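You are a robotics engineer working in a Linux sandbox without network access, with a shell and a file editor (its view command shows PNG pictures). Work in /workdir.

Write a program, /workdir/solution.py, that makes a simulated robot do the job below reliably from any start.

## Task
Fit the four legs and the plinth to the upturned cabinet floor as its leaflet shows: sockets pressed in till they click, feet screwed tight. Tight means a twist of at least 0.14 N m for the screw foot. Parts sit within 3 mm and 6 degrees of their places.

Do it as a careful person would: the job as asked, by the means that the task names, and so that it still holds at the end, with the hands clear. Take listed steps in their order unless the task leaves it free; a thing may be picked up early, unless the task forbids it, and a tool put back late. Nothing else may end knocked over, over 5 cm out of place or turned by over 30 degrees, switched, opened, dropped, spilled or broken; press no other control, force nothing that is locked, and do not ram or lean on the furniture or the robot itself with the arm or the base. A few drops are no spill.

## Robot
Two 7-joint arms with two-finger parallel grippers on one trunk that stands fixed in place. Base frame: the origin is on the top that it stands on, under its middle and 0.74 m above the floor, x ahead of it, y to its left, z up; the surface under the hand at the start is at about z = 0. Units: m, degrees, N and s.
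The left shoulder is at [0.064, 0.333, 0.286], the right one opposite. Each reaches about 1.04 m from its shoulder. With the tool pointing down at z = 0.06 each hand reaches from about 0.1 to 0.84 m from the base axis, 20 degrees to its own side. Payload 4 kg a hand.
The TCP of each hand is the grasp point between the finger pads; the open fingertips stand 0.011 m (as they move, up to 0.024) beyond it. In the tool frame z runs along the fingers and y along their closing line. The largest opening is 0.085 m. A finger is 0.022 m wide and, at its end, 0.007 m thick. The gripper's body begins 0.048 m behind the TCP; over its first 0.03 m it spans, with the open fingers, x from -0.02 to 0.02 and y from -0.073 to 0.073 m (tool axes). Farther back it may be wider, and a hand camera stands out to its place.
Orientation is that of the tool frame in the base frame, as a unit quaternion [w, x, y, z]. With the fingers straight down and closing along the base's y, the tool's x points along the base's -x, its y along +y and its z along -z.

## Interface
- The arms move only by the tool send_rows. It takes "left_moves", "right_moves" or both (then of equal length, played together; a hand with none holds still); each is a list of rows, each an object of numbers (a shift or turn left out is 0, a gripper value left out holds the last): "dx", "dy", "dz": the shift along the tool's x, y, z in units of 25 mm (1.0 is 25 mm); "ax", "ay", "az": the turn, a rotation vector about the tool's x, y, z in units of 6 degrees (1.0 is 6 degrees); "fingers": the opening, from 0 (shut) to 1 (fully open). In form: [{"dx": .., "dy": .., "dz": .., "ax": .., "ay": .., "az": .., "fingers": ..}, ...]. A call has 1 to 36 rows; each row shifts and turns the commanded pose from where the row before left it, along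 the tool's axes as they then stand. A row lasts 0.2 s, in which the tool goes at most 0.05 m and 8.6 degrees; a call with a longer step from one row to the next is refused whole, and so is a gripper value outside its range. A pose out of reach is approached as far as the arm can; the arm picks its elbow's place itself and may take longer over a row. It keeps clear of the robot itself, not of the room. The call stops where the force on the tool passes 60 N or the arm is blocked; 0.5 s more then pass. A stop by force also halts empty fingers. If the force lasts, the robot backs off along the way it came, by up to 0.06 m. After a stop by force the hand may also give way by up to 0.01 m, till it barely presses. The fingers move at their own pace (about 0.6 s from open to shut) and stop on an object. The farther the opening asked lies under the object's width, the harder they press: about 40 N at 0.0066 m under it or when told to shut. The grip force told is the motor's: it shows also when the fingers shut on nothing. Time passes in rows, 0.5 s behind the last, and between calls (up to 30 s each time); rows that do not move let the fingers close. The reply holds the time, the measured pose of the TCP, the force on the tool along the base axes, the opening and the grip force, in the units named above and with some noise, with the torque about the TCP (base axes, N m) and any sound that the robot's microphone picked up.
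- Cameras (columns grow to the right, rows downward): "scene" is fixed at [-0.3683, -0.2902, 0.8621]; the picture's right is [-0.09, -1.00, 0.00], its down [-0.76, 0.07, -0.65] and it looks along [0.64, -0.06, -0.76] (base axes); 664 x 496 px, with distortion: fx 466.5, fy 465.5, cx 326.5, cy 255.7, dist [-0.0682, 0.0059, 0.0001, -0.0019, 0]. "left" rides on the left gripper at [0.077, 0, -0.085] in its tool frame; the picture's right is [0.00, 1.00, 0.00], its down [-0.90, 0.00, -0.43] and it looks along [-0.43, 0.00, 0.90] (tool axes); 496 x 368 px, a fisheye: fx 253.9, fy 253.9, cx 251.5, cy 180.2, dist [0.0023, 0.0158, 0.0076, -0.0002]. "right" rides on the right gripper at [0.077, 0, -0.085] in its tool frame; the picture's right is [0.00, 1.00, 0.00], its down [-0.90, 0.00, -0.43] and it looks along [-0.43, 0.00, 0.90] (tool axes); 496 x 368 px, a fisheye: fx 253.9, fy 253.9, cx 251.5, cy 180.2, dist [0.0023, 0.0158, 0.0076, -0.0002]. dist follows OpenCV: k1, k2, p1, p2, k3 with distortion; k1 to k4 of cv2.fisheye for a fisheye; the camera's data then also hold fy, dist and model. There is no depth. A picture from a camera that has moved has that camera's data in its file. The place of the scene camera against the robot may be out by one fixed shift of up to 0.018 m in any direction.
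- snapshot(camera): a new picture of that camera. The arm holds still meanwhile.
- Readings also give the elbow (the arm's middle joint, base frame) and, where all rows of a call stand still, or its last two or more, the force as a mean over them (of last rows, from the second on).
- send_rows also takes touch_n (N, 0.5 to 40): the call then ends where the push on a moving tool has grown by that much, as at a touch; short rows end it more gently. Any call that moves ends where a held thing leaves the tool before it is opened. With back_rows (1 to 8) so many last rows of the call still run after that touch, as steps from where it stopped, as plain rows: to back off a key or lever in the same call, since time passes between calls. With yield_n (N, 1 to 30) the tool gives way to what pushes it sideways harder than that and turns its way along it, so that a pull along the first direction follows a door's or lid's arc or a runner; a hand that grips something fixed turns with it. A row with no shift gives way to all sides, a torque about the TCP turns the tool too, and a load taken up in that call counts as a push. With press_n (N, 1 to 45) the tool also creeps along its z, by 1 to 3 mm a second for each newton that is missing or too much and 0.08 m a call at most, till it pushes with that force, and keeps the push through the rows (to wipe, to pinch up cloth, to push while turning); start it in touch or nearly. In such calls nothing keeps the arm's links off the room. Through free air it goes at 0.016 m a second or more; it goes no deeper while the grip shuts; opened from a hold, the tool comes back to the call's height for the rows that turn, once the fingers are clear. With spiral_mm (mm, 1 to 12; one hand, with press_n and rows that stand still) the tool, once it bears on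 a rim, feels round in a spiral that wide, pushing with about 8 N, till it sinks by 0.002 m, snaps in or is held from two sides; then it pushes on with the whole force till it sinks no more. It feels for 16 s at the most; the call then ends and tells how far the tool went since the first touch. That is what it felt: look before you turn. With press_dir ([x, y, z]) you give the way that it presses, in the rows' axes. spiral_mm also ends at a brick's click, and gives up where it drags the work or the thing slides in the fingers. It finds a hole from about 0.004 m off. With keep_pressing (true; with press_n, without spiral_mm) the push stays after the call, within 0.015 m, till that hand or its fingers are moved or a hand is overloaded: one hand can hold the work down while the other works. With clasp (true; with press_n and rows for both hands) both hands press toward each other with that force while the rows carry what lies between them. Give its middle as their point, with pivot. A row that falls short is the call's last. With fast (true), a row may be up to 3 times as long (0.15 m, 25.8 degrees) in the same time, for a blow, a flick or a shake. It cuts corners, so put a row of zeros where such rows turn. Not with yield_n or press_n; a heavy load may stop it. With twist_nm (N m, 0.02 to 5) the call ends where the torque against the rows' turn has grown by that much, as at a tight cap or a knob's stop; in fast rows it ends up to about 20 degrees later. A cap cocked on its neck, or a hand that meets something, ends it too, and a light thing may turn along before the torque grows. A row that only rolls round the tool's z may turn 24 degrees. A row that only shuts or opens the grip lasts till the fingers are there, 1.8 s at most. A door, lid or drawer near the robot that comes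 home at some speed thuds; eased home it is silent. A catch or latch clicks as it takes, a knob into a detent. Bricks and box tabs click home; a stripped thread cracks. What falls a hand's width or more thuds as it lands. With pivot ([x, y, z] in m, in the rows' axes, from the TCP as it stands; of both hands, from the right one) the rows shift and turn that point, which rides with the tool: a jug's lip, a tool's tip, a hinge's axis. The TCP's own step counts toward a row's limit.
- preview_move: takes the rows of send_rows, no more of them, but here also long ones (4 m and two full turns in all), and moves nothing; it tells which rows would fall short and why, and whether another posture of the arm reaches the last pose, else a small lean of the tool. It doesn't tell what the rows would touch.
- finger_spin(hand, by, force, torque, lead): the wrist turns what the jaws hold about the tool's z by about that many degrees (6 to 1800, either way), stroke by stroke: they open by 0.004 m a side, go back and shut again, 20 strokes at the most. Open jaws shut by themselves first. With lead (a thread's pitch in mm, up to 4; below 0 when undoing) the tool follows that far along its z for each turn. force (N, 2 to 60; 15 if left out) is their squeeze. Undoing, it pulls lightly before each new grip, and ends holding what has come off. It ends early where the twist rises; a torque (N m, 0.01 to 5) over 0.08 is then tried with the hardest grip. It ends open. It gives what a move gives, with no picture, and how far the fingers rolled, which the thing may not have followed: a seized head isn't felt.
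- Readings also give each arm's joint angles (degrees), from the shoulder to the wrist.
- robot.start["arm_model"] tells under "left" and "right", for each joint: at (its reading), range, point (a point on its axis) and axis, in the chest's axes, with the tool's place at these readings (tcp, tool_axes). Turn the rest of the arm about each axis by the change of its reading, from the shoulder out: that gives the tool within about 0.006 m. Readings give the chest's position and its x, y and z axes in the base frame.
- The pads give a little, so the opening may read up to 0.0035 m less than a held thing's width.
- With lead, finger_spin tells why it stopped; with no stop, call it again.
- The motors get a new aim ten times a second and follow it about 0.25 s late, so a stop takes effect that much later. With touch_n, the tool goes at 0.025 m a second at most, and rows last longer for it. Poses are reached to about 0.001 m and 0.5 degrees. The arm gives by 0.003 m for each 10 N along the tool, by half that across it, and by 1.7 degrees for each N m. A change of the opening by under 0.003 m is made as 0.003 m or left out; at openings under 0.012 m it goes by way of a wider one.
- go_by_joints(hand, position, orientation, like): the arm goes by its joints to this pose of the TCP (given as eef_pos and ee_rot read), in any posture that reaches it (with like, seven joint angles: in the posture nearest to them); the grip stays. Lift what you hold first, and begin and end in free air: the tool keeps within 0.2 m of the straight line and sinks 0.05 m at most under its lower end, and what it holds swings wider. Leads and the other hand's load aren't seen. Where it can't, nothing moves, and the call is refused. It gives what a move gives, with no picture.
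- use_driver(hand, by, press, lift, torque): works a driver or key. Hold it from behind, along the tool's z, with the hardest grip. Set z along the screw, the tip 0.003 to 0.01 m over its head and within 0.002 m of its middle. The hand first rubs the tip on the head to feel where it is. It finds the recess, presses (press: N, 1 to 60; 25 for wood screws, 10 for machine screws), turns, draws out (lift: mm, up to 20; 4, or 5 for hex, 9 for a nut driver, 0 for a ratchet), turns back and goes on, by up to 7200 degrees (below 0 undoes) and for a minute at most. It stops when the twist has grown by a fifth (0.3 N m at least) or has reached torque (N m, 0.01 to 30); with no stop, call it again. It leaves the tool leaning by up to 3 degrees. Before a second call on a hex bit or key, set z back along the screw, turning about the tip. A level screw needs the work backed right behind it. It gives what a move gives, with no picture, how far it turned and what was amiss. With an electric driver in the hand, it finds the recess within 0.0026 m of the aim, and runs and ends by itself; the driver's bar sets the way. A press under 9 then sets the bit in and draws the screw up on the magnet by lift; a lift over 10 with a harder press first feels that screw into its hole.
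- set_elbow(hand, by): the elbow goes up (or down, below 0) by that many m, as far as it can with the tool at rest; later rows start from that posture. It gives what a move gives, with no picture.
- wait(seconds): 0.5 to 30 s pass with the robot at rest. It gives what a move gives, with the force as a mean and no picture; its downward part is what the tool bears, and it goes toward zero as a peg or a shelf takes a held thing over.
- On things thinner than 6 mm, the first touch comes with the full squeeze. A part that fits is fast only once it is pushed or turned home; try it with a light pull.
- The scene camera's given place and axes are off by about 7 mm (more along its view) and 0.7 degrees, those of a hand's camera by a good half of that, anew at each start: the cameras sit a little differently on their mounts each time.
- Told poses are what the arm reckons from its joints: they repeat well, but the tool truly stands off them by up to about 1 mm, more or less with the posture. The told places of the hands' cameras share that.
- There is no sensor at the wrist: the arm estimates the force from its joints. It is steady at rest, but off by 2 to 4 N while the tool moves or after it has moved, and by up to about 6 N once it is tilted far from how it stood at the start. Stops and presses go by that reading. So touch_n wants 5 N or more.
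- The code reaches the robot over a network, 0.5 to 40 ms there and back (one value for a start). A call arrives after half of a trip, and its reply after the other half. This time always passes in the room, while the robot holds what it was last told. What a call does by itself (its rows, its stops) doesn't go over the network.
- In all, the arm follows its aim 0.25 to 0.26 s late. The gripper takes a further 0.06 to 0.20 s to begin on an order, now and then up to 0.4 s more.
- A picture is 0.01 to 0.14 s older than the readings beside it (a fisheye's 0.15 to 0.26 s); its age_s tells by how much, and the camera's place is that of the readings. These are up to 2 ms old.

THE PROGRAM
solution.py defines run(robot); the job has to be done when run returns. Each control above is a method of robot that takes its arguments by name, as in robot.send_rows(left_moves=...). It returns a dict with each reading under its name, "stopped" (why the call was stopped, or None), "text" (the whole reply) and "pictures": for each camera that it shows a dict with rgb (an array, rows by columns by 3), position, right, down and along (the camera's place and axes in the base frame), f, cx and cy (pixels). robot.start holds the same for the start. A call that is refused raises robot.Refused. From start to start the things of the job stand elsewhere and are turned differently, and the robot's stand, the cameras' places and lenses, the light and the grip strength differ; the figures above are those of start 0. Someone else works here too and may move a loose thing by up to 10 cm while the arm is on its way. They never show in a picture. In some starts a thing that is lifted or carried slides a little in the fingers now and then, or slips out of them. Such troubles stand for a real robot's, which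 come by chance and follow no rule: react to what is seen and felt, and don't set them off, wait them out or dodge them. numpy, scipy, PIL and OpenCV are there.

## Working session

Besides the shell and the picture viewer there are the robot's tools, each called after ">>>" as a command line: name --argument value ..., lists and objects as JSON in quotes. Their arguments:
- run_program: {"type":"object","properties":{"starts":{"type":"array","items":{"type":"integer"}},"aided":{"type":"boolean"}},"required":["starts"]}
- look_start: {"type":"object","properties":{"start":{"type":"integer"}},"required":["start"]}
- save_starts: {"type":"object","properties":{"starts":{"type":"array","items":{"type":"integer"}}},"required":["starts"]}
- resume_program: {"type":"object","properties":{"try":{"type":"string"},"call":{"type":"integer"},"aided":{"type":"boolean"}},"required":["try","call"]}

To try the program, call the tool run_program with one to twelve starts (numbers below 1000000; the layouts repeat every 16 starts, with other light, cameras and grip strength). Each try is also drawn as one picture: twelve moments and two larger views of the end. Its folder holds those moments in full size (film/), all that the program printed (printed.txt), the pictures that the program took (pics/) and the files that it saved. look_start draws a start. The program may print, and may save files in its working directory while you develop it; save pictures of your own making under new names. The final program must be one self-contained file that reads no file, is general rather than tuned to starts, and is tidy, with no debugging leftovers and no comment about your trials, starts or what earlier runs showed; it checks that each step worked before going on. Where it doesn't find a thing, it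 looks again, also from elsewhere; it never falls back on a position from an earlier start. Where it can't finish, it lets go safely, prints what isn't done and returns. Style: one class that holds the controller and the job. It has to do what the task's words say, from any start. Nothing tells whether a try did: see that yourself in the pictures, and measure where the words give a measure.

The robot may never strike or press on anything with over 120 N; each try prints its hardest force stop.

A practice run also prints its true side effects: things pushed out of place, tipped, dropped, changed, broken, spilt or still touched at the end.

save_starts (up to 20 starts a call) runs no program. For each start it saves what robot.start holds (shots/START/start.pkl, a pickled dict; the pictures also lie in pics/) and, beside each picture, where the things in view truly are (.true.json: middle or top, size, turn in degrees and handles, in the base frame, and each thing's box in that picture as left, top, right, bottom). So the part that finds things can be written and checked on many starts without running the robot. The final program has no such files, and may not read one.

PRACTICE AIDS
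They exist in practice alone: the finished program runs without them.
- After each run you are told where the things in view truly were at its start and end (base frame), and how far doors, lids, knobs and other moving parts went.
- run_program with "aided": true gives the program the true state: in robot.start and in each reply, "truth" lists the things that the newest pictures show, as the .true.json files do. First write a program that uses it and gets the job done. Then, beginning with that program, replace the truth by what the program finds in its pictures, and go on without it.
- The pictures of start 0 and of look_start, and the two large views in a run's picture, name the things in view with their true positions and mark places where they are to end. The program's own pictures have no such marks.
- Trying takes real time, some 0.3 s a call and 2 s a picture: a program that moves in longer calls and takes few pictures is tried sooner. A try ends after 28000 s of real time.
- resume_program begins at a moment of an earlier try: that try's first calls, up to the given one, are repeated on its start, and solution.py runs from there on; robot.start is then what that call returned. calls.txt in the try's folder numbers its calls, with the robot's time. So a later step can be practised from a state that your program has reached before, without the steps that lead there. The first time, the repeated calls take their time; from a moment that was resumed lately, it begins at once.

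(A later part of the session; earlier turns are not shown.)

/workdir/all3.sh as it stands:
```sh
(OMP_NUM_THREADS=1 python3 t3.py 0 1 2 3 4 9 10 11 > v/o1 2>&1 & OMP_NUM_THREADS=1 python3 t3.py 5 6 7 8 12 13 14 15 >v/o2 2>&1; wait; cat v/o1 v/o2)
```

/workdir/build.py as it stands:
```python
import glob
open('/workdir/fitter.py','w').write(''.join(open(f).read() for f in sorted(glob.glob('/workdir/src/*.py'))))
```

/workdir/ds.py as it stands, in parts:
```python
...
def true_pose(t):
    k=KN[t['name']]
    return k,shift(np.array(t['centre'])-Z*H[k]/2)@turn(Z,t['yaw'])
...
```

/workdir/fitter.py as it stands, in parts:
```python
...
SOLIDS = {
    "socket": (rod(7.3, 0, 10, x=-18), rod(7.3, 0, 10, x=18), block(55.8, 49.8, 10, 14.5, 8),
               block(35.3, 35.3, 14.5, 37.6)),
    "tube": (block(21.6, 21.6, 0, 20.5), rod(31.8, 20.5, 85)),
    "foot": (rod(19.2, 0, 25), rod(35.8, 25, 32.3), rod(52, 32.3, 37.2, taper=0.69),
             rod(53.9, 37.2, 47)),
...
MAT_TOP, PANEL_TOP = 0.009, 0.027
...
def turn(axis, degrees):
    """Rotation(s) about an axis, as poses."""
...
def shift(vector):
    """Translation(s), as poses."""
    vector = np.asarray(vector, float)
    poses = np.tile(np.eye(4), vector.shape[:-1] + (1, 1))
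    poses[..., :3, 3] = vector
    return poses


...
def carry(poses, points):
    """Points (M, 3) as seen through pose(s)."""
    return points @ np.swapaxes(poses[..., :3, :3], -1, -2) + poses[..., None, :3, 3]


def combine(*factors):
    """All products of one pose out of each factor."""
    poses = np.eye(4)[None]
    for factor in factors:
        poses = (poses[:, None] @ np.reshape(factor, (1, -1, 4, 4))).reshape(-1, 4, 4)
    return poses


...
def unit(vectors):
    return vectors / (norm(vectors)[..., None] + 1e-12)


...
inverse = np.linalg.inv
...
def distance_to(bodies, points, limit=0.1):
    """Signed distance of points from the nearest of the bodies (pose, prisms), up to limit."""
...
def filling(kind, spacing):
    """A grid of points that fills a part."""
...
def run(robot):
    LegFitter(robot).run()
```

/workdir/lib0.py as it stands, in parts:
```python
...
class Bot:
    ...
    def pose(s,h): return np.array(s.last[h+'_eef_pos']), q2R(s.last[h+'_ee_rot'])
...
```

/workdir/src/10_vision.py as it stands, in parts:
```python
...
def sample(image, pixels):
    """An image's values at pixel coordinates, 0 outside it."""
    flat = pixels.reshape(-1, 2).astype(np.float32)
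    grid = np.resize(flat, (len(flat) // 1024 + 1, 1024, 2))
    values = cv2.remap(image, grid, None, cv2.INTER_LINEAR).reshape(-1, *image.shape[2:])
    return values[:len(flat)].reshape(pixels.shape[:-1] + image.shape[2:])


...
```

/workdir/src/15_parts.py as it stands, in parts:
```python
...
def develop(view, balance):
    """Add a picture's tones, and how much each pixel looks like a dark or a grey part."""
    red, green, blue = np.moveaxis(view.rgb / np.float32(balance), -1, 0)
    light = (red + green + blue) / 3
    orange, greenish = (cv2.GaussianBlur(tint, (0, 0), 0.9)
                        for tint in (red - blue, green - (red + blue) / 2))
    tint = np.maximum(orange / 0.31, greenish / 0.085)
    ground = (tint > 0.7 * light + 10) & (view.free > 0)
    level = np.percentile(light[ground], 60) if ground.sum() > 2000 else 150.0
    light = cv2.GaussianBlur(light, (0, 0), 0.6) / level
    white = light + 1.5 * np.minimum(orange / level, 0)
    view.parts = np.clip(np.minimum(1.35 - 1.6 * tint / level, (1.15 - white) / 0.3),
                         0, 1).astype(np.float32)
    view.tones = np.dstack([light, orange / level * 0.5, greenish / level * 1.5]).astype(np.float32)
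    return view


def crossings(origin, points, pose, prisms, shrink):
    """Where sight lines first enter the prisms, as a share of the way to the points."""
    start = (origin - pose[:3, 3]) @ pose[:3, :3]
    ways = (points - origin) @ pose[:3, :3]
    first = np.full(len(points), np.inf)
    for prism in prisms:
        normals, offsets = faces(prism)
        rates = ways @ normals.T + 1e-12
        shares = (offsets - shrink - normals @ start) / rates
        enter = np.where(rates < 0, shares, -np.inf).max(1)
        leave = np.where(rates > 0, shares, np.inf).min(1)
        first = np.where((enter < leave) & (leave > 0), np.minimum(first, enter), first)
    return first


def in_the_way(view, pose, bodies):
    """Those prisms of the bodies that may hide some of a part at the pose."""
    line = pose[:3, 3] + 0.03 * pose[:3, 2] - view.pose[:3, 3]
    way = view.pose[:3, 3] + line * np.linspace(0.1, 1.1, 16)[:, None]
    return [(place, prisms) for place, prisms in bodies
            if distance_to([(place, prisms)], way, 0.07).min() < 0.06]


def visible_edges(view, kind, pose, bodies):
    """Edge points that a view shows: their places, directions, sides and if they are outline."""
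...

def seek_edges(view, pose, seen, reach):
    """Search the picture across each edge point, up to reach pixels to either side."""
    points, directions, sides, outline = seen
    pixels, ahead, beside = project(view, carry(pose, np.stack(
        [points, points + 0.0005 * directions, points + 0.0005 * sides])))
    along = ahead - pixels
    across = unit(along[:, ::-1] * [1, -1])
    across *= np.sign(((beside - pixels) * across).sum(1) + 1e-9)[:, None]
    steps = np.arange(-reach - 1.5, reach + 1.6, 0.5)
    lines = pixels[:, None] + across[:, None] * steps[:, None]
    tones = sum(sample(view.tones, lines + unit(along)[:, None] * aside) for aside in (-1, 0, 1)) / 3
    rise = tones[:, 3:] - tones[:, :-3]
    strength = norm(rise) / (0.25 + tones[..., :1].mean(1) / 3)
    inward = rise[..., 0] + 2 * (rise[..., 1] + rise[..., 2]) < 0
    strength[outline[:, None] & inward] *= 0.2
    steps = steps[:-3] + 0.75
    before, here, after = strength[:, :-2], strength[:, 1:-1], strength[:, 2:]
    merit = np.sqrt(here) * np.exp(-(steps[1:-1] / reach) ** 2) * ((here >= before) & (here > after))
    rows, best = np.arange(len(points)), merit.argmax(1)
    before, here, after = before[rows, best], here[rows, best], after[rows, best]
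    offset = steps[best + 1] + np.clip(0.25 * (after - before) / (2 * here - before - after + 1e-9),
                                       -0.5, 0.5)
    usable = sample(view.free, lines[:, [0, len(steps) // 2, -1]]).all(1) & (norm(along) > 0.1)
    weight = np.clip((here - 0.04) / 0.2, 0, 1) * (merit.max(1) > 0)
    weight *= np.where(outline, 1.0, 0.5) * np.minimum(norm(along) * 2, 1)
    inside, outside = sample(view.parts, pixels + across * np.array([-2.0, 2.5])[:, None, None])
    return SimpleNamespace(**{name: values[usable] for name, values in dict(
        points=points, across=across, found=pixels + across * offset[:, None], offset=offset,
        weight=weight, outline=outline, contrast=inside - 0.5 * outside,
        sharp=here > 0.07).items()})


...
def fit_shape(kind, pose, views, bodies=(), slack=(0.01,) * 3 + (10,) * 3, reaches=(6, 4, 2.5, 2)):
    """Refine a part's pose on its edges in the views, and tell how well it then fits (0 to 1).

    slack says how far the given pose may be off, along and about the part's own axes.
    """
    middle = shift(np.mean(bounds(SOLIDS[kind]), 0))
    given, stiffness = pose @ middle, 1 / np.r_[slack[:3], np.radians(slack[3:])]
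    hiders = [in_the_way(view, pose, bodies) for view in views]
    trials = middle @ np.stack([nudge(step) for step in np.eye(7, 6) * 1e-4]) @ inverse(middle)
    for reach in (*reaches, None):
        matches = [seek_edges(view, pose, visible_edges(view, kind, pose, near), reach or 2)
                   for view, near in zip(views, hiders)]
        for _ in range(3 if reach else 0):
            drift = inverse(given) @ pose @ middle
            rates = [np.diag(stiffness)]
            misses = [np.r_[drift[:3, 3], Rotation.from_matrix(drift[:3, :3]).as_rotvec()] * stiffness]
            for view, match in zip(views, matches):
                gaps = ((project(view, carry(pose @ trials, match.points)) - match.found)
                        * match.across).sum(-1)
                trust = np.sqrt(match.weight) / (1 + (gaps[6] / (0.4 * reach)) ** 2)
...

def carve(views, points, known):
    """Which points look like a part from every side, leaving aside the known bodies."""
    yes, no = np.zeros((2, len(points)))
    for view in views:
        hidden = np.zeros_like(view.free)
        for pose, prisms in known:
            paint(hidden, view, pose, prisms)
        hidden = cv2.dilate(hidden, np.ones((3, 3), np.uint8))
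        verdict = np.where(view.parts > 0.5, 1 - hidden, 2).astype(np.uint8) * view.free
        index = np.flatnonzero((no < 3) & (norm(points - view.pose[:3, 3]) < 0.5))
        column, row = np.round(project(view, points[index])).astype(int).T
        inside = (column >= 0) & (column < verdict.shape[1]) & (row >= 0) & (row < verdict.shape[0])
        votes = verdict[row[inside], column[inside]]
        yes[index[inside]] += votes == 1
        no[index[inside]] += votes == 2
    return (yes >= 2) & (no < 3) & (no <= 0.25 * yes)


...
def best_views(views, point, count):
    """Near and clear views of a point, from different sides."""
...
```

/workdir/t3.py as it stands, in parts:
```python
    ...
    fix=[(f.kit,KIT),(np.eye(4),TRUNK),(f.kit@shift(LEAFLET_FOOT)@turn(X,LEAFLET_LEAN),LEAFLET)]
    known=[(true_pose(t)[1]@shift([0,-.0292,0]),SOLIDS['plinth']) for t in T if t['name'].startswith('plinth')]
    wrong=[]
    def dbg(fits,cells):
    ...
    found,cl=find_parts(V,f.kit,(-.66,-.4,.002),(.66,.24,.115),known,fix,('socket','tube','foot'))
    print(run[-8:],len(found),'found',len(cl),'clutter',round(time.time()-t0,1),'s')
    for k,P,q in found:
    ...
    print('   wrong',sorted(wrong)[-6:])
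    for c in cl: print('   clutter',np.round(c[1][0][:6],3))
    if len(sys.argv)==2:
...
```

```bash
cd /workdir && python3 - <<'E'
s=open('/workdir/src/15_parts.py').read()
s=s.replace('''    view.tones =''','''    view.brown = np.clip(np.minimum((orange / (light * level + 10) - 0.37) / 0.12, (1.1 - light) / 0.2),
                         0, 1).astype(np.float32)
    view.tones =''')
s=s.replace("def seek_edges(view, pose, seen, reach):","def seek_edges(view, kind, pose, bodies, reach):").replace("    points, directions, sides, outline = seen\n","    points, directions, sides, outline = visible_edges(view, kind, pose, bodies)\n")
s=s.replace("seek_edges(view, pose, visible_edges(view, kind, pose, near), reach or 2)\n                   for","seek_edges(view, kind, pose, near, reach or 2)\n                   for")
s=s.replace("    strength[outline[:, None] & inward] *= 0.2\n","    strength[outline[:, None] & inward & (kind != \"plinth\")] *= 0.2\n")
s=s.replace("    inside, outside = sample(view.parts, pixels + across * np.array([-2.0, 2.5])[:, None, None])\n","    inside, outside = likeness(view, kind, pixels + across * np.array([-2.0, 2.5])[:, None, None])\n")
s=s.replace('''def crossings(''','''def likeness(view, kind, pixels):
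    """How much the picture looks like a part of that kind at the pixels (0 to 1)."""
    like = sample(view.parts, pixels)
    return np.maximum(like, sample(view.brown, pixels)) if kind == "plinth" else like


def crossings(''')
s=s.replace("def carve(views, points, known):","def carve(views, points, known, layer=\"parts\"):").replace("np.where(view.parts > 0.5, 1 - hidden, 2)","np.where(getattr(view, layer) > 0.5, 1 - hidden, 2)")
s=s.replace('''def in_the_way(view, pose, bodies):
    """Those prisms of the bodies that may hide some of a part at the pose."""
    line = pose[:3, 3] + 0.03 * pose[:3, 2] - view.pose[:3, 3]
    way = view.pose[:3, 3] + line * np.linspace(0.1, 1.1, 16)[:, None]
    return [(place, prisms) for place, prisms in bodies
            if distance_to([(place, prisms)], way, 0.07).min() < 0.06]
''','''def in_the_way(view, kind, pose, bodies):
    """Those prisms of the bodies that may hide some of a part at the pose."""
    lines = carry(pose, filling(kind, 0.02)) - view.pose[:3, 3]
    ways = view.pose[:3, 3] + lines * np.linspace(0.3, 1.0, 12)[:, None, None]
    return [(place, (prism,)) for place, prisms in bodies
            if distance_to([(place, prisms)], ways, 0.03).min() < 0.025 for prism in prisms
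            if distance_to([(place, (prism,))], ways, 0.03).min() < 0.025]
''').replace("in_the_way(view, pose, bodies) for","in_the_way(view, kind, pose, bodies) for")
s+='''def find_plinth(views, frame, low, high, known):
    """The plinth's pose from its brown board, and the fit; the pose is None if it isn't seen."""
    grid = np.stack(np.meshgrid(*map(np.arange, low, high, [0.006] * 3), indexing="ij"), -1)
    points = carry(frame, grid.reshape(-1, 3))
    labels, count = ndimage.label(carve(views, points, known, "brown").reshape(grid.shape[:3]))
    fits = [(None, 0.0)]
    for number in np.argsort(np.bincount(labels.ravel())[1:])[::-1][:2] + 1:
        cloud = points[labels.ravel() == number]
        if len(cloud) < 200:
            continue
        along = unit(np.linalg.svd(cloud - cloud.mean(0), full_matrices=False)[2][0] * [1, 1, 0])
        line = turn(Z, np.degrees(np.arctan2(along[1], along[0])))
        middle = line[:3, :3] @ np.mean(np.percentile(cloud @ line[:3, :3], [2, 98], axis=0), 0)
        rolls, rise = ((0, 180), 0.0375) if np.percentile(cloud[:, 2], 90) > 0.055 else ((90,), 0.007)
        near = best_views(views, middle, 5)
        for guess in combine(shift([*middle[:2], MAT_TOP + rise]) @ line, turn(Z, [0, 180]),
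                             turn(X, rolls), shift(-0.0375 * Z)):
            fits.append(fit_shape("plinth", guess, near, known, reaches=(14, 9, 6, 4, 2.5, 2)))
    return max(fits, key=lambda fit: fit[1])


'''
s=s.replace("labels, count = ndimage.label(carve","labels, _ = ndimage.label(carve")
open('/workdir/src/15_parts.py','w').write(s)
s=open('/workdir/t3.py').read()
s=s.replace("""    known=[(true_pose(t)[1]@shift([0,-.0292,0]),SOLIDS['plinth']) for t in T if t['name'].startswith('plinth')]
""","""    PP,q=find_plinth(V,f.kit,(-.66,-.4,.012),(.66,.24,.1),[]); K=inverse(f.kit)@PP
    print('plinth q %.2f'%q,K[:3,3].round(4),K[:3,0].round(3),K[:3,2].round(3),round(time.time()-t0,1))
    known=[(PP,SOLIDS['plinth'])]
""").replace("    print(run[-8:],len(found)","    pickle.dump((f.kit,[('plinth',PP,q)]+found),open('v/world%s.pkl'%run.split('start')[1],'wb'))\n    print(run[-8:],len(found)")
s=s.replace("for c in cl: print","for c in cl if len(found)!=12 else []: print")
open('/workdir/t3.py','w').write(s)
E
python3 build.py; sh all3.sh
```

```text
plinth q 0.38 [0.0013 0.1383 0.0847] [-1.    -0.007 -0.016] [ 0.016  0.012 -1.   ] 1.1
8_start0 10 found 4 clutter 13.3 s
   q [0.69 0.75 0.76 0.77 0.8  0.81 0.84 0.84 0.86 0.88]
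   wrong [0.44, 0.46, 0.46, 0.48, 0.51, 0.54]
   clutter [0.118 0.198 0.069 0.041 0.    0.118]
   clutter [-0.026  0.202  0.057  0.037  0.     0.118]
   clutter [-0.382 -0.056  0.037  0.035  0.     0.066]
   clutter [ 0.43  -0.15   0.033  0.033  0.     0.058]
plinth q 0.22 [0.039  0.1374 0.0108] [ 1.     0.004 -0.002] [0.002 0.146 0.989] 0.9
9_start1 13 found 1 clutter 13.2 s
   tube   plinth q 0.53 [39.  77.  -3.7] tilt 99.1 0 yaw 3.8 [0.535, -0.229, 0.047] <<<
   q [0.53 0.79 0.81 0.82 0.82 0.83 0.84 0.84 0.85 0.86 0.86 0.86 0.88]
   wrong [0.53, 0.53, 0.53, 0.54, 0.59, 0.59]
   clutter [0.116 0.198 0.071 0.041 0.    0.118]
plinth q 0.48 [0.0028 0.1402 0.0051] [ 1.     0.008 -0.009] [ 0.01 -0.02  1.  ] 0.8
9_start2 12 found 2 clutter 13.2 s
   socket socket q 0.61 [ 0.5 -0.9 -0.6] tilt 11.0 0 yaw 0.3 [0.556, -0.709, 0.019] <<<
   tube   tube   q 0.55 [-0.1  0.3 -6.3] tilt 1.3 0 yaw 4.5 [0.167, -0.021, 0.052] <<<
   q [0.55 0.61 0.75 0.8  0.8  0.81 0.81 0.82 0.82 0.84 0.88 0.91]
   wrong [0.49, 0.5, 0.51, 0.51, 0.55, 0.61]
plinth q 0.41 [0.0014 0.1383 0.0093] [ 1.     0.008 -0.019] [0.019 0.016 1.   ] 0.8
9_start3 11 found 3 clutter 13.2 s
   tube   plinth q 0.54 [37.1 78.  -5.4] tilt 96.4 0 yaw -8.3 [0.535, -0.229, 0.047] <<<
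   q [0.54 0.69 0.73 0.73 0.75 0.75 0.75 0.77 0.79 0.81 0.82]
   wrong [0.47, 0.47, 0.47, 0.48, 0.52, 0.54]
   clutter [ 0.198 -0.184  0.033  0.031  0.     0.054]
   clutter [-0.27   0.046  0.021  0.017  0.     0.106]
   clutter [0.066 0.208 0.013 0.023 0.    0.114]
plinth q 0.42 [-0.0004  0.1385  0.086 ] [-0.999 -0.005 -0.047] [ 0.047 -0.009 -0.999] 1.0
9_start4 12 found 5 clutter 17.5 s
   socket socket q 0.82 [-0.   0.8 -2.5] tilt 0.6 0 yaw 0.4 [0.09, -0.233, 0.019] <<<
   foot   foot   q 0.85 [ 0.3  1.7 -2.3] tilt 0.9 0 yaw 0.5 [0.03, -0.161, 0.024] <<<
   q [0.74 0.77 0.81 0.82 0.83 0.83 0.84 0.84 0.85 0.87 0.88 0.9 ]
   wrong [0.46, 0.47, 0.5, 0.51, 0.51, 0.53]
plinth q 0.37 [0.0018 0.1401 0.0872] [-0.999 -0.015 -0.037] [ 0.038 -0.044 -0.998] 1.0
0_start9 11 found 4 clutter 16.1 s
   tube   tube   q 0.58 [ 0.2  0.7 -6.4] tilt 0.6 0 yaw 1.5 [0.175, -0.057, 0.052] <<<
   q [0.58 0.72 0.73 0.78 0.8  0.8  0.82 0.82 0.84 0.85 0.87]
   wrong [0.46, 0.47, 0.47, 0.49, 0.49, 0.58]
   clutter [0.116 0.198 0.071 0.041 0.    0.118]
   clutter [-0.026  0.206  0.057  0.033  0.     0.118]
   clutter [-0.226 -0.144  0.033  0.035  0.     0.054]
   clutter [ 0.38  -0.38   0.027  0.023  0.     0.118]
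plinth q 0.37 [-0.0002  0.134   0.0162] [1.    0.001 0.002] [-0.002  0.13   0.992] 1.0
_start10 12 found 3 clutter 15.7 s
   tube   tube   q 0.59 [ 0.6  0.9 -5.3] tilt 0.7 0 yaw -1.7 [0.687, -0.708, 0.052] <<<
   tube   tube   q 0.54 [-0.3  0.4 -9.6] tilt 0.3 0 yaw 0.9 [0.279, -0.038, 0.052] <<<
   q [0.54 0.59 0.74 0.79 0.8  0.81 0.81 0.83 0.84 0.86 0.87 0.89]
   wrong [0.5, 0.52, 0.53, 0.53, 0.54, 0.59]
plinth q 0.55 [-1.00e-04  1.38e-01  8.40e-03] [ 1.     0.005 -0.004] [ 0.004 -0.024  1.   ] 1.0
_start11 12 found 7 clutter 18.7 s
   socket socket q 0.56 [0.1 1.  1. ] tilt 12.2 24 yaw -1.1 [0.573, -0.705, 0.019] <<<
   tube   tube   q 0.57 [ 0.   0.7 -6.2] tilt 1.0 0 yaw 7.7 [0.213, -0.025, 0.052] <<<
   q [0.56 0.57 0.74 0.78 0.8  0.81 0.81 0.82 0.84 0.86 0.86 0.89]
   wrong [0.5, 0.52, 0.56, 0.57, 0.57, 0.59]
plinth q 0.31 [0.0347 0.1925 0.0827] [-1.    -0.011  0.004] [-0.004  0.018 -1.   ] 1.0
8_start5 12 found 6 clutter 17.0 s
   q [0.71 0.73 0.74 0.74 0.74 0.75 0.75 0.78 0.78 0.79 0.82 0.85]
   wrong [0.37, 0.41, 0.42, 0.51, 0.51, 0.53]
plinth q 0.53 [0.0004 0.1373 0.009 ] [ 1.     0.005 -0.002] [ 0.002 -0.016  1.   ] 1.0
9_start6 10 found 6 clutter 15.4 s
   q [0.81 0.82 0.83 0.83 0.84 0.85 0.86 0.86 0.89 0.89]
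   wrong [0.36, 0.45, 0.47, 0.51, 0.53, 0.53]
   clutter [-0.398  0.094  0.033  0.033  0.     0.062]
   clutter [0.136 0.21  0.047 0.029 0.    0.102]
   clutter [-0.334 -0.122  0.033  0.029  0.     0.054]
   clutter [0.068 0.202 0.015 0.033 0.    0.114]
   clutter [0.136 0.222 0.035 0.017 0.    0.118]
   clutter [0.014 0.2   0.013 0.023 0.    0.118]
plinth q 0.21 [0.0156 0.154  0.079 ] [-1.    -0.031  0.002] [ 0.004 -0.167 -0.986] 0.9
9_start7 11 found 7 clutter 15.9 s
   q [0.73 0.77 0.8  0.81 0.82 0.82 0.82 0.83 0.84 0.84 0.86]
   wrong [0.35, 0.38, 0.42, 0.44, 0.47, 0.51]
   clutter [0.114 0.198 0.069 0.041 0.    0.118]
   clutter [ 0.526 -0.37   0.081  0.033  0.     0.094]
   clutter [-0.034  0.2    0.049  0.039  0.     0.118]
   clutter [-0.388 -0.008  0.031  0.027  0.     0.082]
   clutter [-0.404 -0.386  0.067  0.017  0.     0.038]
   clutter [ 0.34  -0.362  0.027  0.033  0.     0.118]
   clutter [ 0.368 -0.386  0.015  0.017  0.     0.046]
plinth q 0.40 [0.0012 0.1384 0.0847] [-0.999 -0.009 -0.032] [ 0.032  0.018 -0.999] 1.1
9_start8 12 found 3 clutter 15.4 s
   q [0.81 0.81 0.81 0.82 0.83 0.84 0.85 0.86 0.87 0.87 0.88 0.9 ]
   wrong [0.45, 0.46, 0.48, 0.49, 0.5, 0.5]
plinth q 0.22 [0.0473 0.1482 0.0776] [-0.999 -0.048  0.011] [-0.007 -0.079 -0.997] 1.0
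_start12 12 found 2 clutter 14.6 s
   q [0.67 0.71 0.76 0.77 0.77 0.78 0.79 0.79 0.8  0.81 0.84 0.85]
   wrong [0.45, 0.46, 0.47, 0.53, 0.58, 0.65]
plinth q 0.50 [0.0011 0.139  0.008 ] [ 1.     0.007 -0.016] [ 0.016 -0.008  1.   ] 1.0
_start13 11 found 10 clutter 21.9 s
   q [0.7  0.74 0.74 0.75 0.79 0.81 0.82 0.83 0.84 0.85 0.86]
   wrong [0.41, 0.46, 0.48, 0.48, 0.49, 0.49]
   clutter [-0.018  0.206  0.057  0.033  0.     0.118]
   clutter [ 0.188 -0.178  0.031  0.033  0.     0.054]
   clutter [ 0.312 -0.374  0.023  0.029  0.     0.094]
   clutter [ 0.114 -0.378  0.041  0.025  0.     0.118]
   clutter [0.072 0.198 0.015 0.029 0.    0.118]
   clutter [0.166 0.216 0.021 0.023 0.    0.102]
   clutter [ 0.388 -0.354  0.019  0.025  0.     0.118]
   clutter [ 0.516 -0.384  0.023  0.019  0.     0.066]
   clutter [ 0.37  -0.38   0.021  0.023  0.     0.118]
   clutter [0.11  0.224 0.029 0.015 0.    0.062]
plinth q 0.35 [0.0024 0.1414 0.095 ] [-1.    -0.009 -0.   ] [ 0.001 -0.084 -0.996] 1.2
_start14 11 found 4 clutter 15.1 s
   tube   tube   q 0.52 [-0.3  1.  -5.3] tilt 1.0 0 yaw -4.9 [0.189, -0.279, 0.052] <<<
   q [0.52 0.66 0.68 0.74 0.75 0.78 0.79 0.79 0.83 0.83 0.84]
   wrong [0.39, 0.43, 0.45, 0.46, 0.49, 0.52]
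   clutter [0.116 0.2   0.071 0.039 0.    0.118]
   clutter [-0.026  0.2    0.057  0.039  0.     0.118]
   clutter [ 0.366 -0.002  0.021  0.021  0.     0.106]
   clutter [ 0.074 -0.37   0.021  0.021  0.     0.118]
plinth q 0.32 [0.0003 0.141  0.0882] [-0.999 -0.011 -0.042] [ 0.043 -0.061 -0.997] 0.8
_start15 11 found 4 clutter 14.2 s
   tube   tube   q 0.63 [ 0.  -0.1 -5. ] tilt 1.0 0 yaw 1.6 [0.283, -0.132, 0.052] <<<
   q [0.63 0.74 0.76 0.82 0.83 0.84 0.84 0.85 0.85 0.89 0.92]
   wrong [0.43, 0.46, 0.49, 0.5, 0.51, 0.66]
   clutter [0.114 0.198 0.069 0.041 0.    0.118]
   clutter [-0.032  0.198  0.051  0.041  0.     0.118]
   clutter [-0.326  0.126  0.033  0.033  0.     0.058]
   clutter [ 0.394 -0.368  0.021  0.031  0.     0.118]
```

```bash
cd /workdir && ls -la && ls src runs && wc -l src/*.py
```

```text
total 180
drwxr-xr-x  9 agent agent  4096 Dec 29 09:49 .
drwxr-xr-x 22 root  root   4096 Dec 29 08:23 ..
drwxr-xr-x  2 agent agent  4096 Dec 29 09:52 __pycache__
-rw-r--r--  1 agent agent   150 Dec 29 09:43 all3.sh
-rw-r--r--  1 agent agent   122 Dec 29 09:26 build.py
-rw-r--r--  1 agent agent  2148 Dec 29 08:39 calib0.py
-rw-r--r--  1 agent agent  1539 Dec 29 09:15 calib1.py
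-rw-r--r--  1 agent agent  2021 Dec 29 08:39 cam0.py
-rw-r--r--  1 agent agent  2486 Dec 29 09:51 dev.py
-rw-r--r--  1 agent agent  3156 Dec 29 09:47 ds.py
-rw-r--r--  1 agent agent 53411 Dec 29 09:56 fitter.py
-rw-r--r--  1 agent agent  1141 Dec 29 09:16 kin0.py
-rw-r--r--  1 agent agent  2973 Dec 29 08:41 lib0.py
-rw-r--r--  1 agent agent   300 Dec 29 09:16 m2.py
-rw-r--r--  1 agent agent  1645 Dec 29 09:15 meas.py
-rw-r--r--  1 agent agent   843 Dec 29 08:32 mont.py
drwxr-xr-x  2 agent agent  4096 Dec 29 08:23 pics
drwxr-xr-x 24 agent agent  4096 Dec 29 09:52 runs
drwxr-xr-x 18 agent agent  4096 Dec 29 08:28 shots
-rw-r--r--  1 agent agent    90 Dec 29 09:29 solution.py
drwxr-xr-x  2 agent agent  4096 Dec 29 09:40 src
drwxr-xr-x  3 agent agent  4096 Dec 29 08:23 start0
-rw-r--r--  1 agent agent   764 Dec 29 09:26 t1.py
-rw-r--r--  1 agent agent   348 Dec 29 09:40 t2.py
-rw-r--r--  1 agent agent  1797 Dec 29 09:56 t3.py
-rw-r--r--  1 agent agent   827 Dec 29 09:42 t4.py
-rw-r--r--  1 agent agent   238 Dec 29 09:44 t5.py
-rw-r--r--  1 agent agent   786 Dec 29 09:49 t6.py
-rw-r--r--  1 agent agent  3761 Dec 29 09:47 t7.py
-rw-r--r--  1 agent agent   677 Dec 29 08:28 tab.py
drwxr-xr-x  2 agent agent  4096 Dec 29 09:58 v
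runs:
002_start0
003_start0
004_start0
005_start0
006_start0
007_start0
008_start0
008_start5
009_start1
009_start2
009_start3
009_start4
009_start6
009_start7
009_start8
010_start10
010_start11
010_start12
010_start13
010_start14
010_start15
010_start9

src:
00_head.py
10_vision.py
15_parts.py
20_robot.py
90_tail.py
  302 src/00_head.py
  201 src/10_vision.py
  295 src/15_parts.py
  281 src/20_robot.py
    3 src/90_tail.py
 1082 total
```

```bash
cd /workdir && cat src/00_head.py
```

```text
"""Fit four legs and a plinth to an upturned cabinet floor.

The leaflet's order is kept: sockets, tubes, plinth, feet. Every part is found and measured
with a hand camera by fitting its known shape to the pictures, also while it is held.
Poses are 4 x 4 matrices in the robot's base frame; lengths are in m and angles in degrees.
"""
import itertools
from collections import namedtuple
from functools import lru_cache
from types import SimpleNamespace

import cv2
import numpy as np
from scipy import ndimage
from scipy.optimize import least_squares
from scipy.spatial.transform import Rotation

X, Y, Z = np.eye(3)

# ---------------------------------------------------------------------------------- shapes

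Prism = namedtuple("Prism", "x y half_x half_y z0 z1 corner taper")


def block(size_x, size_y, z0, z1, corner=0.0, x=0.0, y=0.0, taper=1.0):
    """An upright prism with rounded corners, given in mm; taper scales its lower end."""
    return Prism(*(np.array([x, y, size_x / 2, size_y / 2, z0, z1, corner]) / 1000), taper)


def rod(diameter, z0, z1, **place):
    return block(diameter, diameter, z0, z1, diameter / 2, **place)


# A part's origin is the middle of its lower end, as it stands when fitted.
SOLIDS = {
    "socket": (rod(7.3, 0, 10, x=-18), rod(7.3, 0, 10, x=18), block(55.8, 49.8, 10, 14.5, 8),
               block(35.3, 35.3, 14.5, 37.6)),
    "tube": (block(21.6, 21.6, 0, 20.5), rod(31.8, 20.5, 85)),
    "foot": (rod(19.2, 0, 25), rod(35.8, 25, 32.3), rod(52, 32.3, 37.2, taper=0.69),
             rod(53.9, 37.2, 47)),
    "plinth": (block(359.6, 14, 0, 75), *(rod(41.8, 36, 49, x=x, y=47) for x in (-135, 135)),
               *(block(23.6, 22, 36, 49, x=x, y=18) for x in (-135, 135))),
}
OPENINGS = {
    "socket": (block(23, 23, 18, 37.6),),
    "tube": (rod(20, 60, 85),),
    "foot": (),
    "plinth": tuple(rod(33.4, 36, 49, x=x, y=47) for x in (-135, 135)),
}

# The panel's frame lies on the table under its middle: x along it, y from front to back.
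MAT_TOP, PANEL_TOP = 0.009, 0.027
MAT_COLOUR = (0.96, 1.058, 0.982)
LEGS = np.array([[0.135, -0.045], [-0.135, -0.045], [0.135, 0.070], [-0.135, 0.070]])
HOLES = np.array([[x + side, y, PANEL_TOP] for x, y in LEGS for side in (-0.018, 0.018)])
KIT = (block(900, 330, -50, 9, y=45), block(360, 220, 9, 27),
       *(block(34, 34, 9, 35, x=x, y=-5) for x in (-331, -245, 245, 331)),
       *(block(62, 26, 9, 21, x=x, y=-87) for x in (-331, -245, 245, 331)),
       *(block(40, 40, 9, 24, x=x, y=y) for x in (-413, 413) for y in (-85, -10)),
       *(block(30, 7, 9, 22, x=x, y=y) for x in (-60, 60) for y in (123, 149)))
LEAFLET = (block(440, 30, -10, 335),)
LEAFLET_FOOT, LEAFLET_LEAN = (0.0, 0.228, 0.0), -34.0
TABLE = (block(4000, 4000, -100, 0),)
TRUNK = (rod(98, 0, 58), rod(80, 58, 88), block(200, 62, 86, 108, x=-22),
         block(70, 36, 108, 300, x=-15), block(110, 36, 300, 900, x=-35),
         *(rod(96, 0, 160, x=60, y=y) for y in (-330, 330)),
         *(rod(124, 160, 340, x=60, y=y) for y in (-330, 330)))

# -------------------------------------------------------------------------------- geometry


def turn(axis, degrees):
    """Rotation(s) about an axis, as poses."""
    vectors = np.radians(np.asarray(degrees, float))[..., None] * np.asarray(axis, float)
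    poses = np.tile(np.eye(4), vectors.shape[:-1] + (1, 1))
    poses[..., :3, :3] = Rotation.from_rotvec(vectors.reshape(-1, 3)).as_matrix().reshape(
        vectors.shape + (3,))
    return poses


def shift(vector):
    """Translation(s), as poses."""
    vector = np.asarray(vector, float)
    poses = np.tile(np.eye(4), vector.shape[:-1] + (1, 1))
    poses[..., :3, 3] = vector
    return poses


def nudge(step):
    """The pose of a shift (m) followed by a rotation vector (rad)."""
    return shift(step[:3]) @ turn(step[3:6], np.degrees(1.0))


def carry(poses, points):
    """Points (M, 3) as seen through pose(s)."""
    return points @ np.swapaxes(poses[..., :3, :3], -1, -2) + poses[..., None, :3, 3]


def combine(*factors):
    """All products of one pose out of each factor."""
    poses = np.eye(4)[None]
    for factor in factors:
        poses = (poses[:, None] @ np.reshape(factor, (1, -1, 4, 4))).reshape(-1, 4, 4)
    return poses


def norm(vectors):
    return np.linalg.norm(vectors, axis=-1)


def unit(vectors):
    return vectors / (norm(vectors)[..., None] + 1e-12)


def angle(a, b):
    return np.degrees(np.arccos(np.clip((unit(a) * unit(b)).sum(-1), -1, 1)))


def turn_between(a, b):
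    """The angle between the orientations of poses."""
    trace = (a[..., :3, :3] * b[..., :3, :3]).sum((-1, -2))
    return np.degrees(np.arccos(np.clip((trace - 1) / 2, -1, 1)))


def wrap(degrees):
    return (degrees + 180) % 360 - 180


inverse = np.linalg.inv
POINTING_DOWN = turn(Y, 180)


def distance_to(bodies, points, limit=0.1):
    """Signed distance of points from the nearest of the bodies (pose, prisms), up to limit."""
    flat = points.reshape(-1, 3)
    nearest = np.full(len(flat), limit)
    for pose, prisms in bodies:
        local = (flat - pose[:3, 3]) @ pose[:3, :3]
        low, high = bounds(prisms)
        close = np.flatnonzero(((local > low - limit) & (local < high + limit)).all(1))
        if not len(close):
            continue
        x, y, z = local[close].T
        for p in prisms:
            dx = abs(x - p.x) - p.half_x + p.corner
            dy = abs(y - p.y) - p.half_y + p.corner
            side = (np.hypot(np.maximum(dx, 0), np.maximum(dy, 0))
                    + np.minimum(np.maximum(dx, dy), 0) - p.corner)
            end = np.maximum(p.z0 - z, z - p.z1)
            gap = (np.hypot(np.maximum(side, 0), np.maximum(end, 0))
                   + np.minimum(np.maximum(side, end), 0))
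            nearest[close] = np.minimum(nearest[close], gap)
    return nearest.reshape(points.shape[:-1])


def bounds(prisms):
    p = Prism(*np.transpose(prisms))
    return (np.min([p.x - p.half_x, p.y - p.half_y, p.z0], axis=1),
            np.max([p.x + p.half_x, p.y + p.half_y, p.z1], axis=1))


@lru_cache(None)
def rims(prism):
    """The lower and the upper outline of a prism, counter-clockwise."""
    count = 1 if prism.corner == 0 else 4 if prism.corner < 0.009 else 8
    arc = np.radians((np.arange(4 * count) + 0.5) * 90 / count)
    ray = np.c_[np.cos(arc), np.sin(arc)]
    outline = np.sign(ray) * [prism.half_x - prism.corner, prism.half_y - prism.corner]
    outline += ray * prism.corner * (1 + 0.2 / count ** 2)
    return tuple(np.c_[outline * scale + [prism.x, prism.y], np.full(len(arc), z)]
                 for scale, z in ((prism.taper, prism.z0), (1.0, prism.z1)))


@lru_cache(None)
def faces(prism):
    """Outward normals and offsets of a prism's sides, then of its bottom and its top."""
    low, high = rims(prism)
    sides = unit(np.cross(np.roll(high, -1, 0) - high, high - low))
    return np.r_[sides, [-Z, Z]], np.r_[(sides * high).sum(1), -prism.z0, prism.z1]


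@lru_cache(None)
def edges(kind, spacing=0.002):
    """Points on a part's edges, with each edge's direction and its two faces' normals."""
    rows = []
    for prism in SOLIDS[kind] + OPENINGS[kind]:
        low, high = rims(prism)
        sides = faces(prism)[0][:-2]
        for i, side in enumerate(sides):
            lines = [(high[i], high[(i + 1) % len(sides)], Z, Z)]
            if prism in SOLIDS[kind]:
                lines = [lines[0][:2] + (side, Z), (low[i], low[(i + 1) % len(sides)], side, -Z),
                         (low[i], high[i], side, sides[i - 1])]
            for start, end, first, second in lines:
                count = int(np.clip(round(norm(end - start) / spacing), 1, 40))
                rows += [(start + (end - start) * (k + 0.5) / count, unit(end - start), first,
                          second) for k in range(count)]
    return tuple(np.transpose(rows, (1, 0, 2)))


@lru_cache(None)
def corners(kind):
    return np.vstack([rim for prism in SOLIDS[kind] for rim in rims(prism)])


@lru_cache(None)
def filling(kind, spacing):
    """A grid of points that fills a part."""
    low, high = bounds(SOLIDS[kind])
    axes = [np.linspace(a + 0.001, b - 0.001, int((b - a) / spacing) + 2)
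            for a, b in zip(low, high)]
    points = np.stack(np.meshgrid(*axes), -1).reshape(-1, 3)
    return points[distance_to([(np.eye(4), SOLIDS[kind])], points) < 0]


def fingertip(opening):
    """How far the fingertips stand beyond the TCP: they swing forward as they shut."""
    return np.sqrt(0.0575 ** 2 - (opening / 2 - 0.0055) ** 2) - 0.033


def hand_spheres(opening):
    """Spheres (x, y, z, radius) that cover the hand, in the tool frame."""
    tip, pad = fingertip(opening) * 1000, opening * 500
    spheres = [(0, 0, z, 44) for z in (-108, -140, -175, -210, -245, -275)]
    spheres += [(84, 0, -97, 26), (55, 0, -112, 18), (-40, 0, -100, 27), (0, 0, -68, 22)]
    spheres += [(60, y, -145, 27) for y in (-28, 0, 28)]
    for side in (-1, 1):
        spheres += [(x, side * (pad + 3.5), tip - z, 3.6)
                    for x in (-7.5, 0, 7.5) for z in (3.5, 9, 15, 21, 27, 34)]
        spheres += [(x, side * (pad + 8), tip - z, 6) for x in (-3, 3) for z in (13, 22, 31)]
        spheres += [(x, side * (pad + y), tip - 49, 13) for x in (-7, 7) for y in (9, 20)]
        spheres += [(x, side * y, z, 14) for x in (-7, 7)
                    for y, z in ((pad / 2 + 16, tip / 2 - 58), (pad / 2 + 39, tip / 2 - 64),
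                                 (pad / 5 + 50, -85), (25, -72))]
    return np.array(spheres) / 1000


# ------------------------------------------------------------------------------------- arm


def arm_chain(model, joints):
    """Tool poses, and points and directions of the joint axes, for postures (N, 7)."""
    pose = np.tile(shift(model.chest), (len(joints), 1, 1))
    points, axes = [], []
    for point, axis, change in zip(model.points, model.axes, (joints - model.at).T):
        points.append(pose[:, :3, :3] @ point + pose[:, :3, 3])
        axes.append(pose[:, :3, :3] @ axis)
        pose = pose @ (shift(point) @ turn(axis, change) @ shift(-point))
    return pose @ model.tool, np.stack(points, 1), np.stack(axes, 1)


def arm_settle(model, joints, goals, steps=4):
    """Postures that reach the goals with the least joint motion, and which of them are valid."""
    for step in range(steps + 1):
        tools, points, axes = arm_chain(model, joints)
        error = np.c_[goals[:, :3, 3] - tools[:, :3, 3],
                      np.cross(tools[:, :3, :3], goals[:, :3, :3], axis=1).sum(2) / 2]
        if step < steps:
            rates = np.concatenate([np.cross(axes, tools[:, None, :3, 3] - points), axes], 2)
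            pull = np.linalg.solve(np.swapaxes(rates, 1, 2) @ rates + 1e-5 * np.eye(6),
                                   error[..., None])
            joints = joints + np.degrees(rates @ pull)[..., 0]
    within = ((joints > model.low) & (joints < model.high)).all(1)
    return joints, within & (norm(error) < 0.001)


def arm_postures(model, goals, swivels=(0, -30, 30, -60, 60)):
    """Rough elbow-up postures for the goals, and the goal that each one belongs to."""
    straight, points, axes = (a[0] for a in arm_chain(model, np.zeros((1, 7))))
    upper, lower = points[3, 2] - points[1, 2], points[5, 2] - points[3, 2]
    index, swivel, flip = (a.ravel() for a in np.meshgrid(np.arange(len(goals)), swivels, (1, -1)))
    reach = (goals[index, :3, 3] - goals[index, :3, 2] * (straight[2, 3] - points[5, 2])
             - [*points[0, :2], points[1, 2]])
    bend = np.arccos(np.clip((norm(reach) ** 2 - upper ** 2 - lower ** 2) / (2 * upper * lower),
                             -1, 1))
    out, across = lower * np.sin(bend) * [np.cos(np.radians(swivel)), np.sin(np.radians(swivel))]
    ahead = np.sqrt(np.maximum(norm(reach[:, :2]) ** 2 - across ** 2, 0))
    heading = np.degrees(np.arctan2(reach[:, 1], reach[:, 0]) - np.arctan2(across, ahead))
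    lean = np.degrees(np.arctan2(ahead, reach[:, 2])
                      - np.arctan2(out, upper + lower * np.cos(bend)))
    forearm = turn(Z, heading) @ turn(Y, lean) @ turn(Z, swivel) @ turn(Y, np.degrees(bend))
    wrist = np.swapaxes(forearm, 1, 2)[:, :3, :3] @ goals[index, :3, :3] @ straight[:3, :3].T
    joints = np.c_[heading, lean, swivel, np.degrees(np.c_[
        bend, np.arctan2(flip * wrist[:, 1, 2], flip * wrist[:, 0, 2]),
        flip * np.arccos(np.clip(wrist[:, 2, 2], -1, 1)),
        np.arctan2(flip * wrist[:, 2, 1], -flip * wrist[:, 2, 0])])]
    joints = wrap(joints * np.sign(axes[:, 1] + axes[:, 2]))
    within = ((joints > model.low) & (joints < model.high)).all(1)
    return joints[within], index[within]


def arm_spheres(model, joints, opening):
    """Tool poses, and centres (N, M, 3) and radii of spheres that cover the hand and the arm."""
    tools, points, _ = arm_chain(model, joints)
    hand = hand_spheres(opening)
    links = [points[:, a] + (points[:, b] - points[:, a]) * share
             for a, b, shares in ((1, 3, (0.45, 0.6, 0.75, 0.9, 1)),
                                  (3, 5, (0.2, 0.4, 0.6, 0.8, 1))) for share in shares]
    centres = np.concatenate([carry(tools, hand[:, :3]), np.stack(links, 1)], 1)
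    return tools, centres, np.r_[hand[:, 3], np.full(5, 0.075), np.full(5, 0.062)]
```

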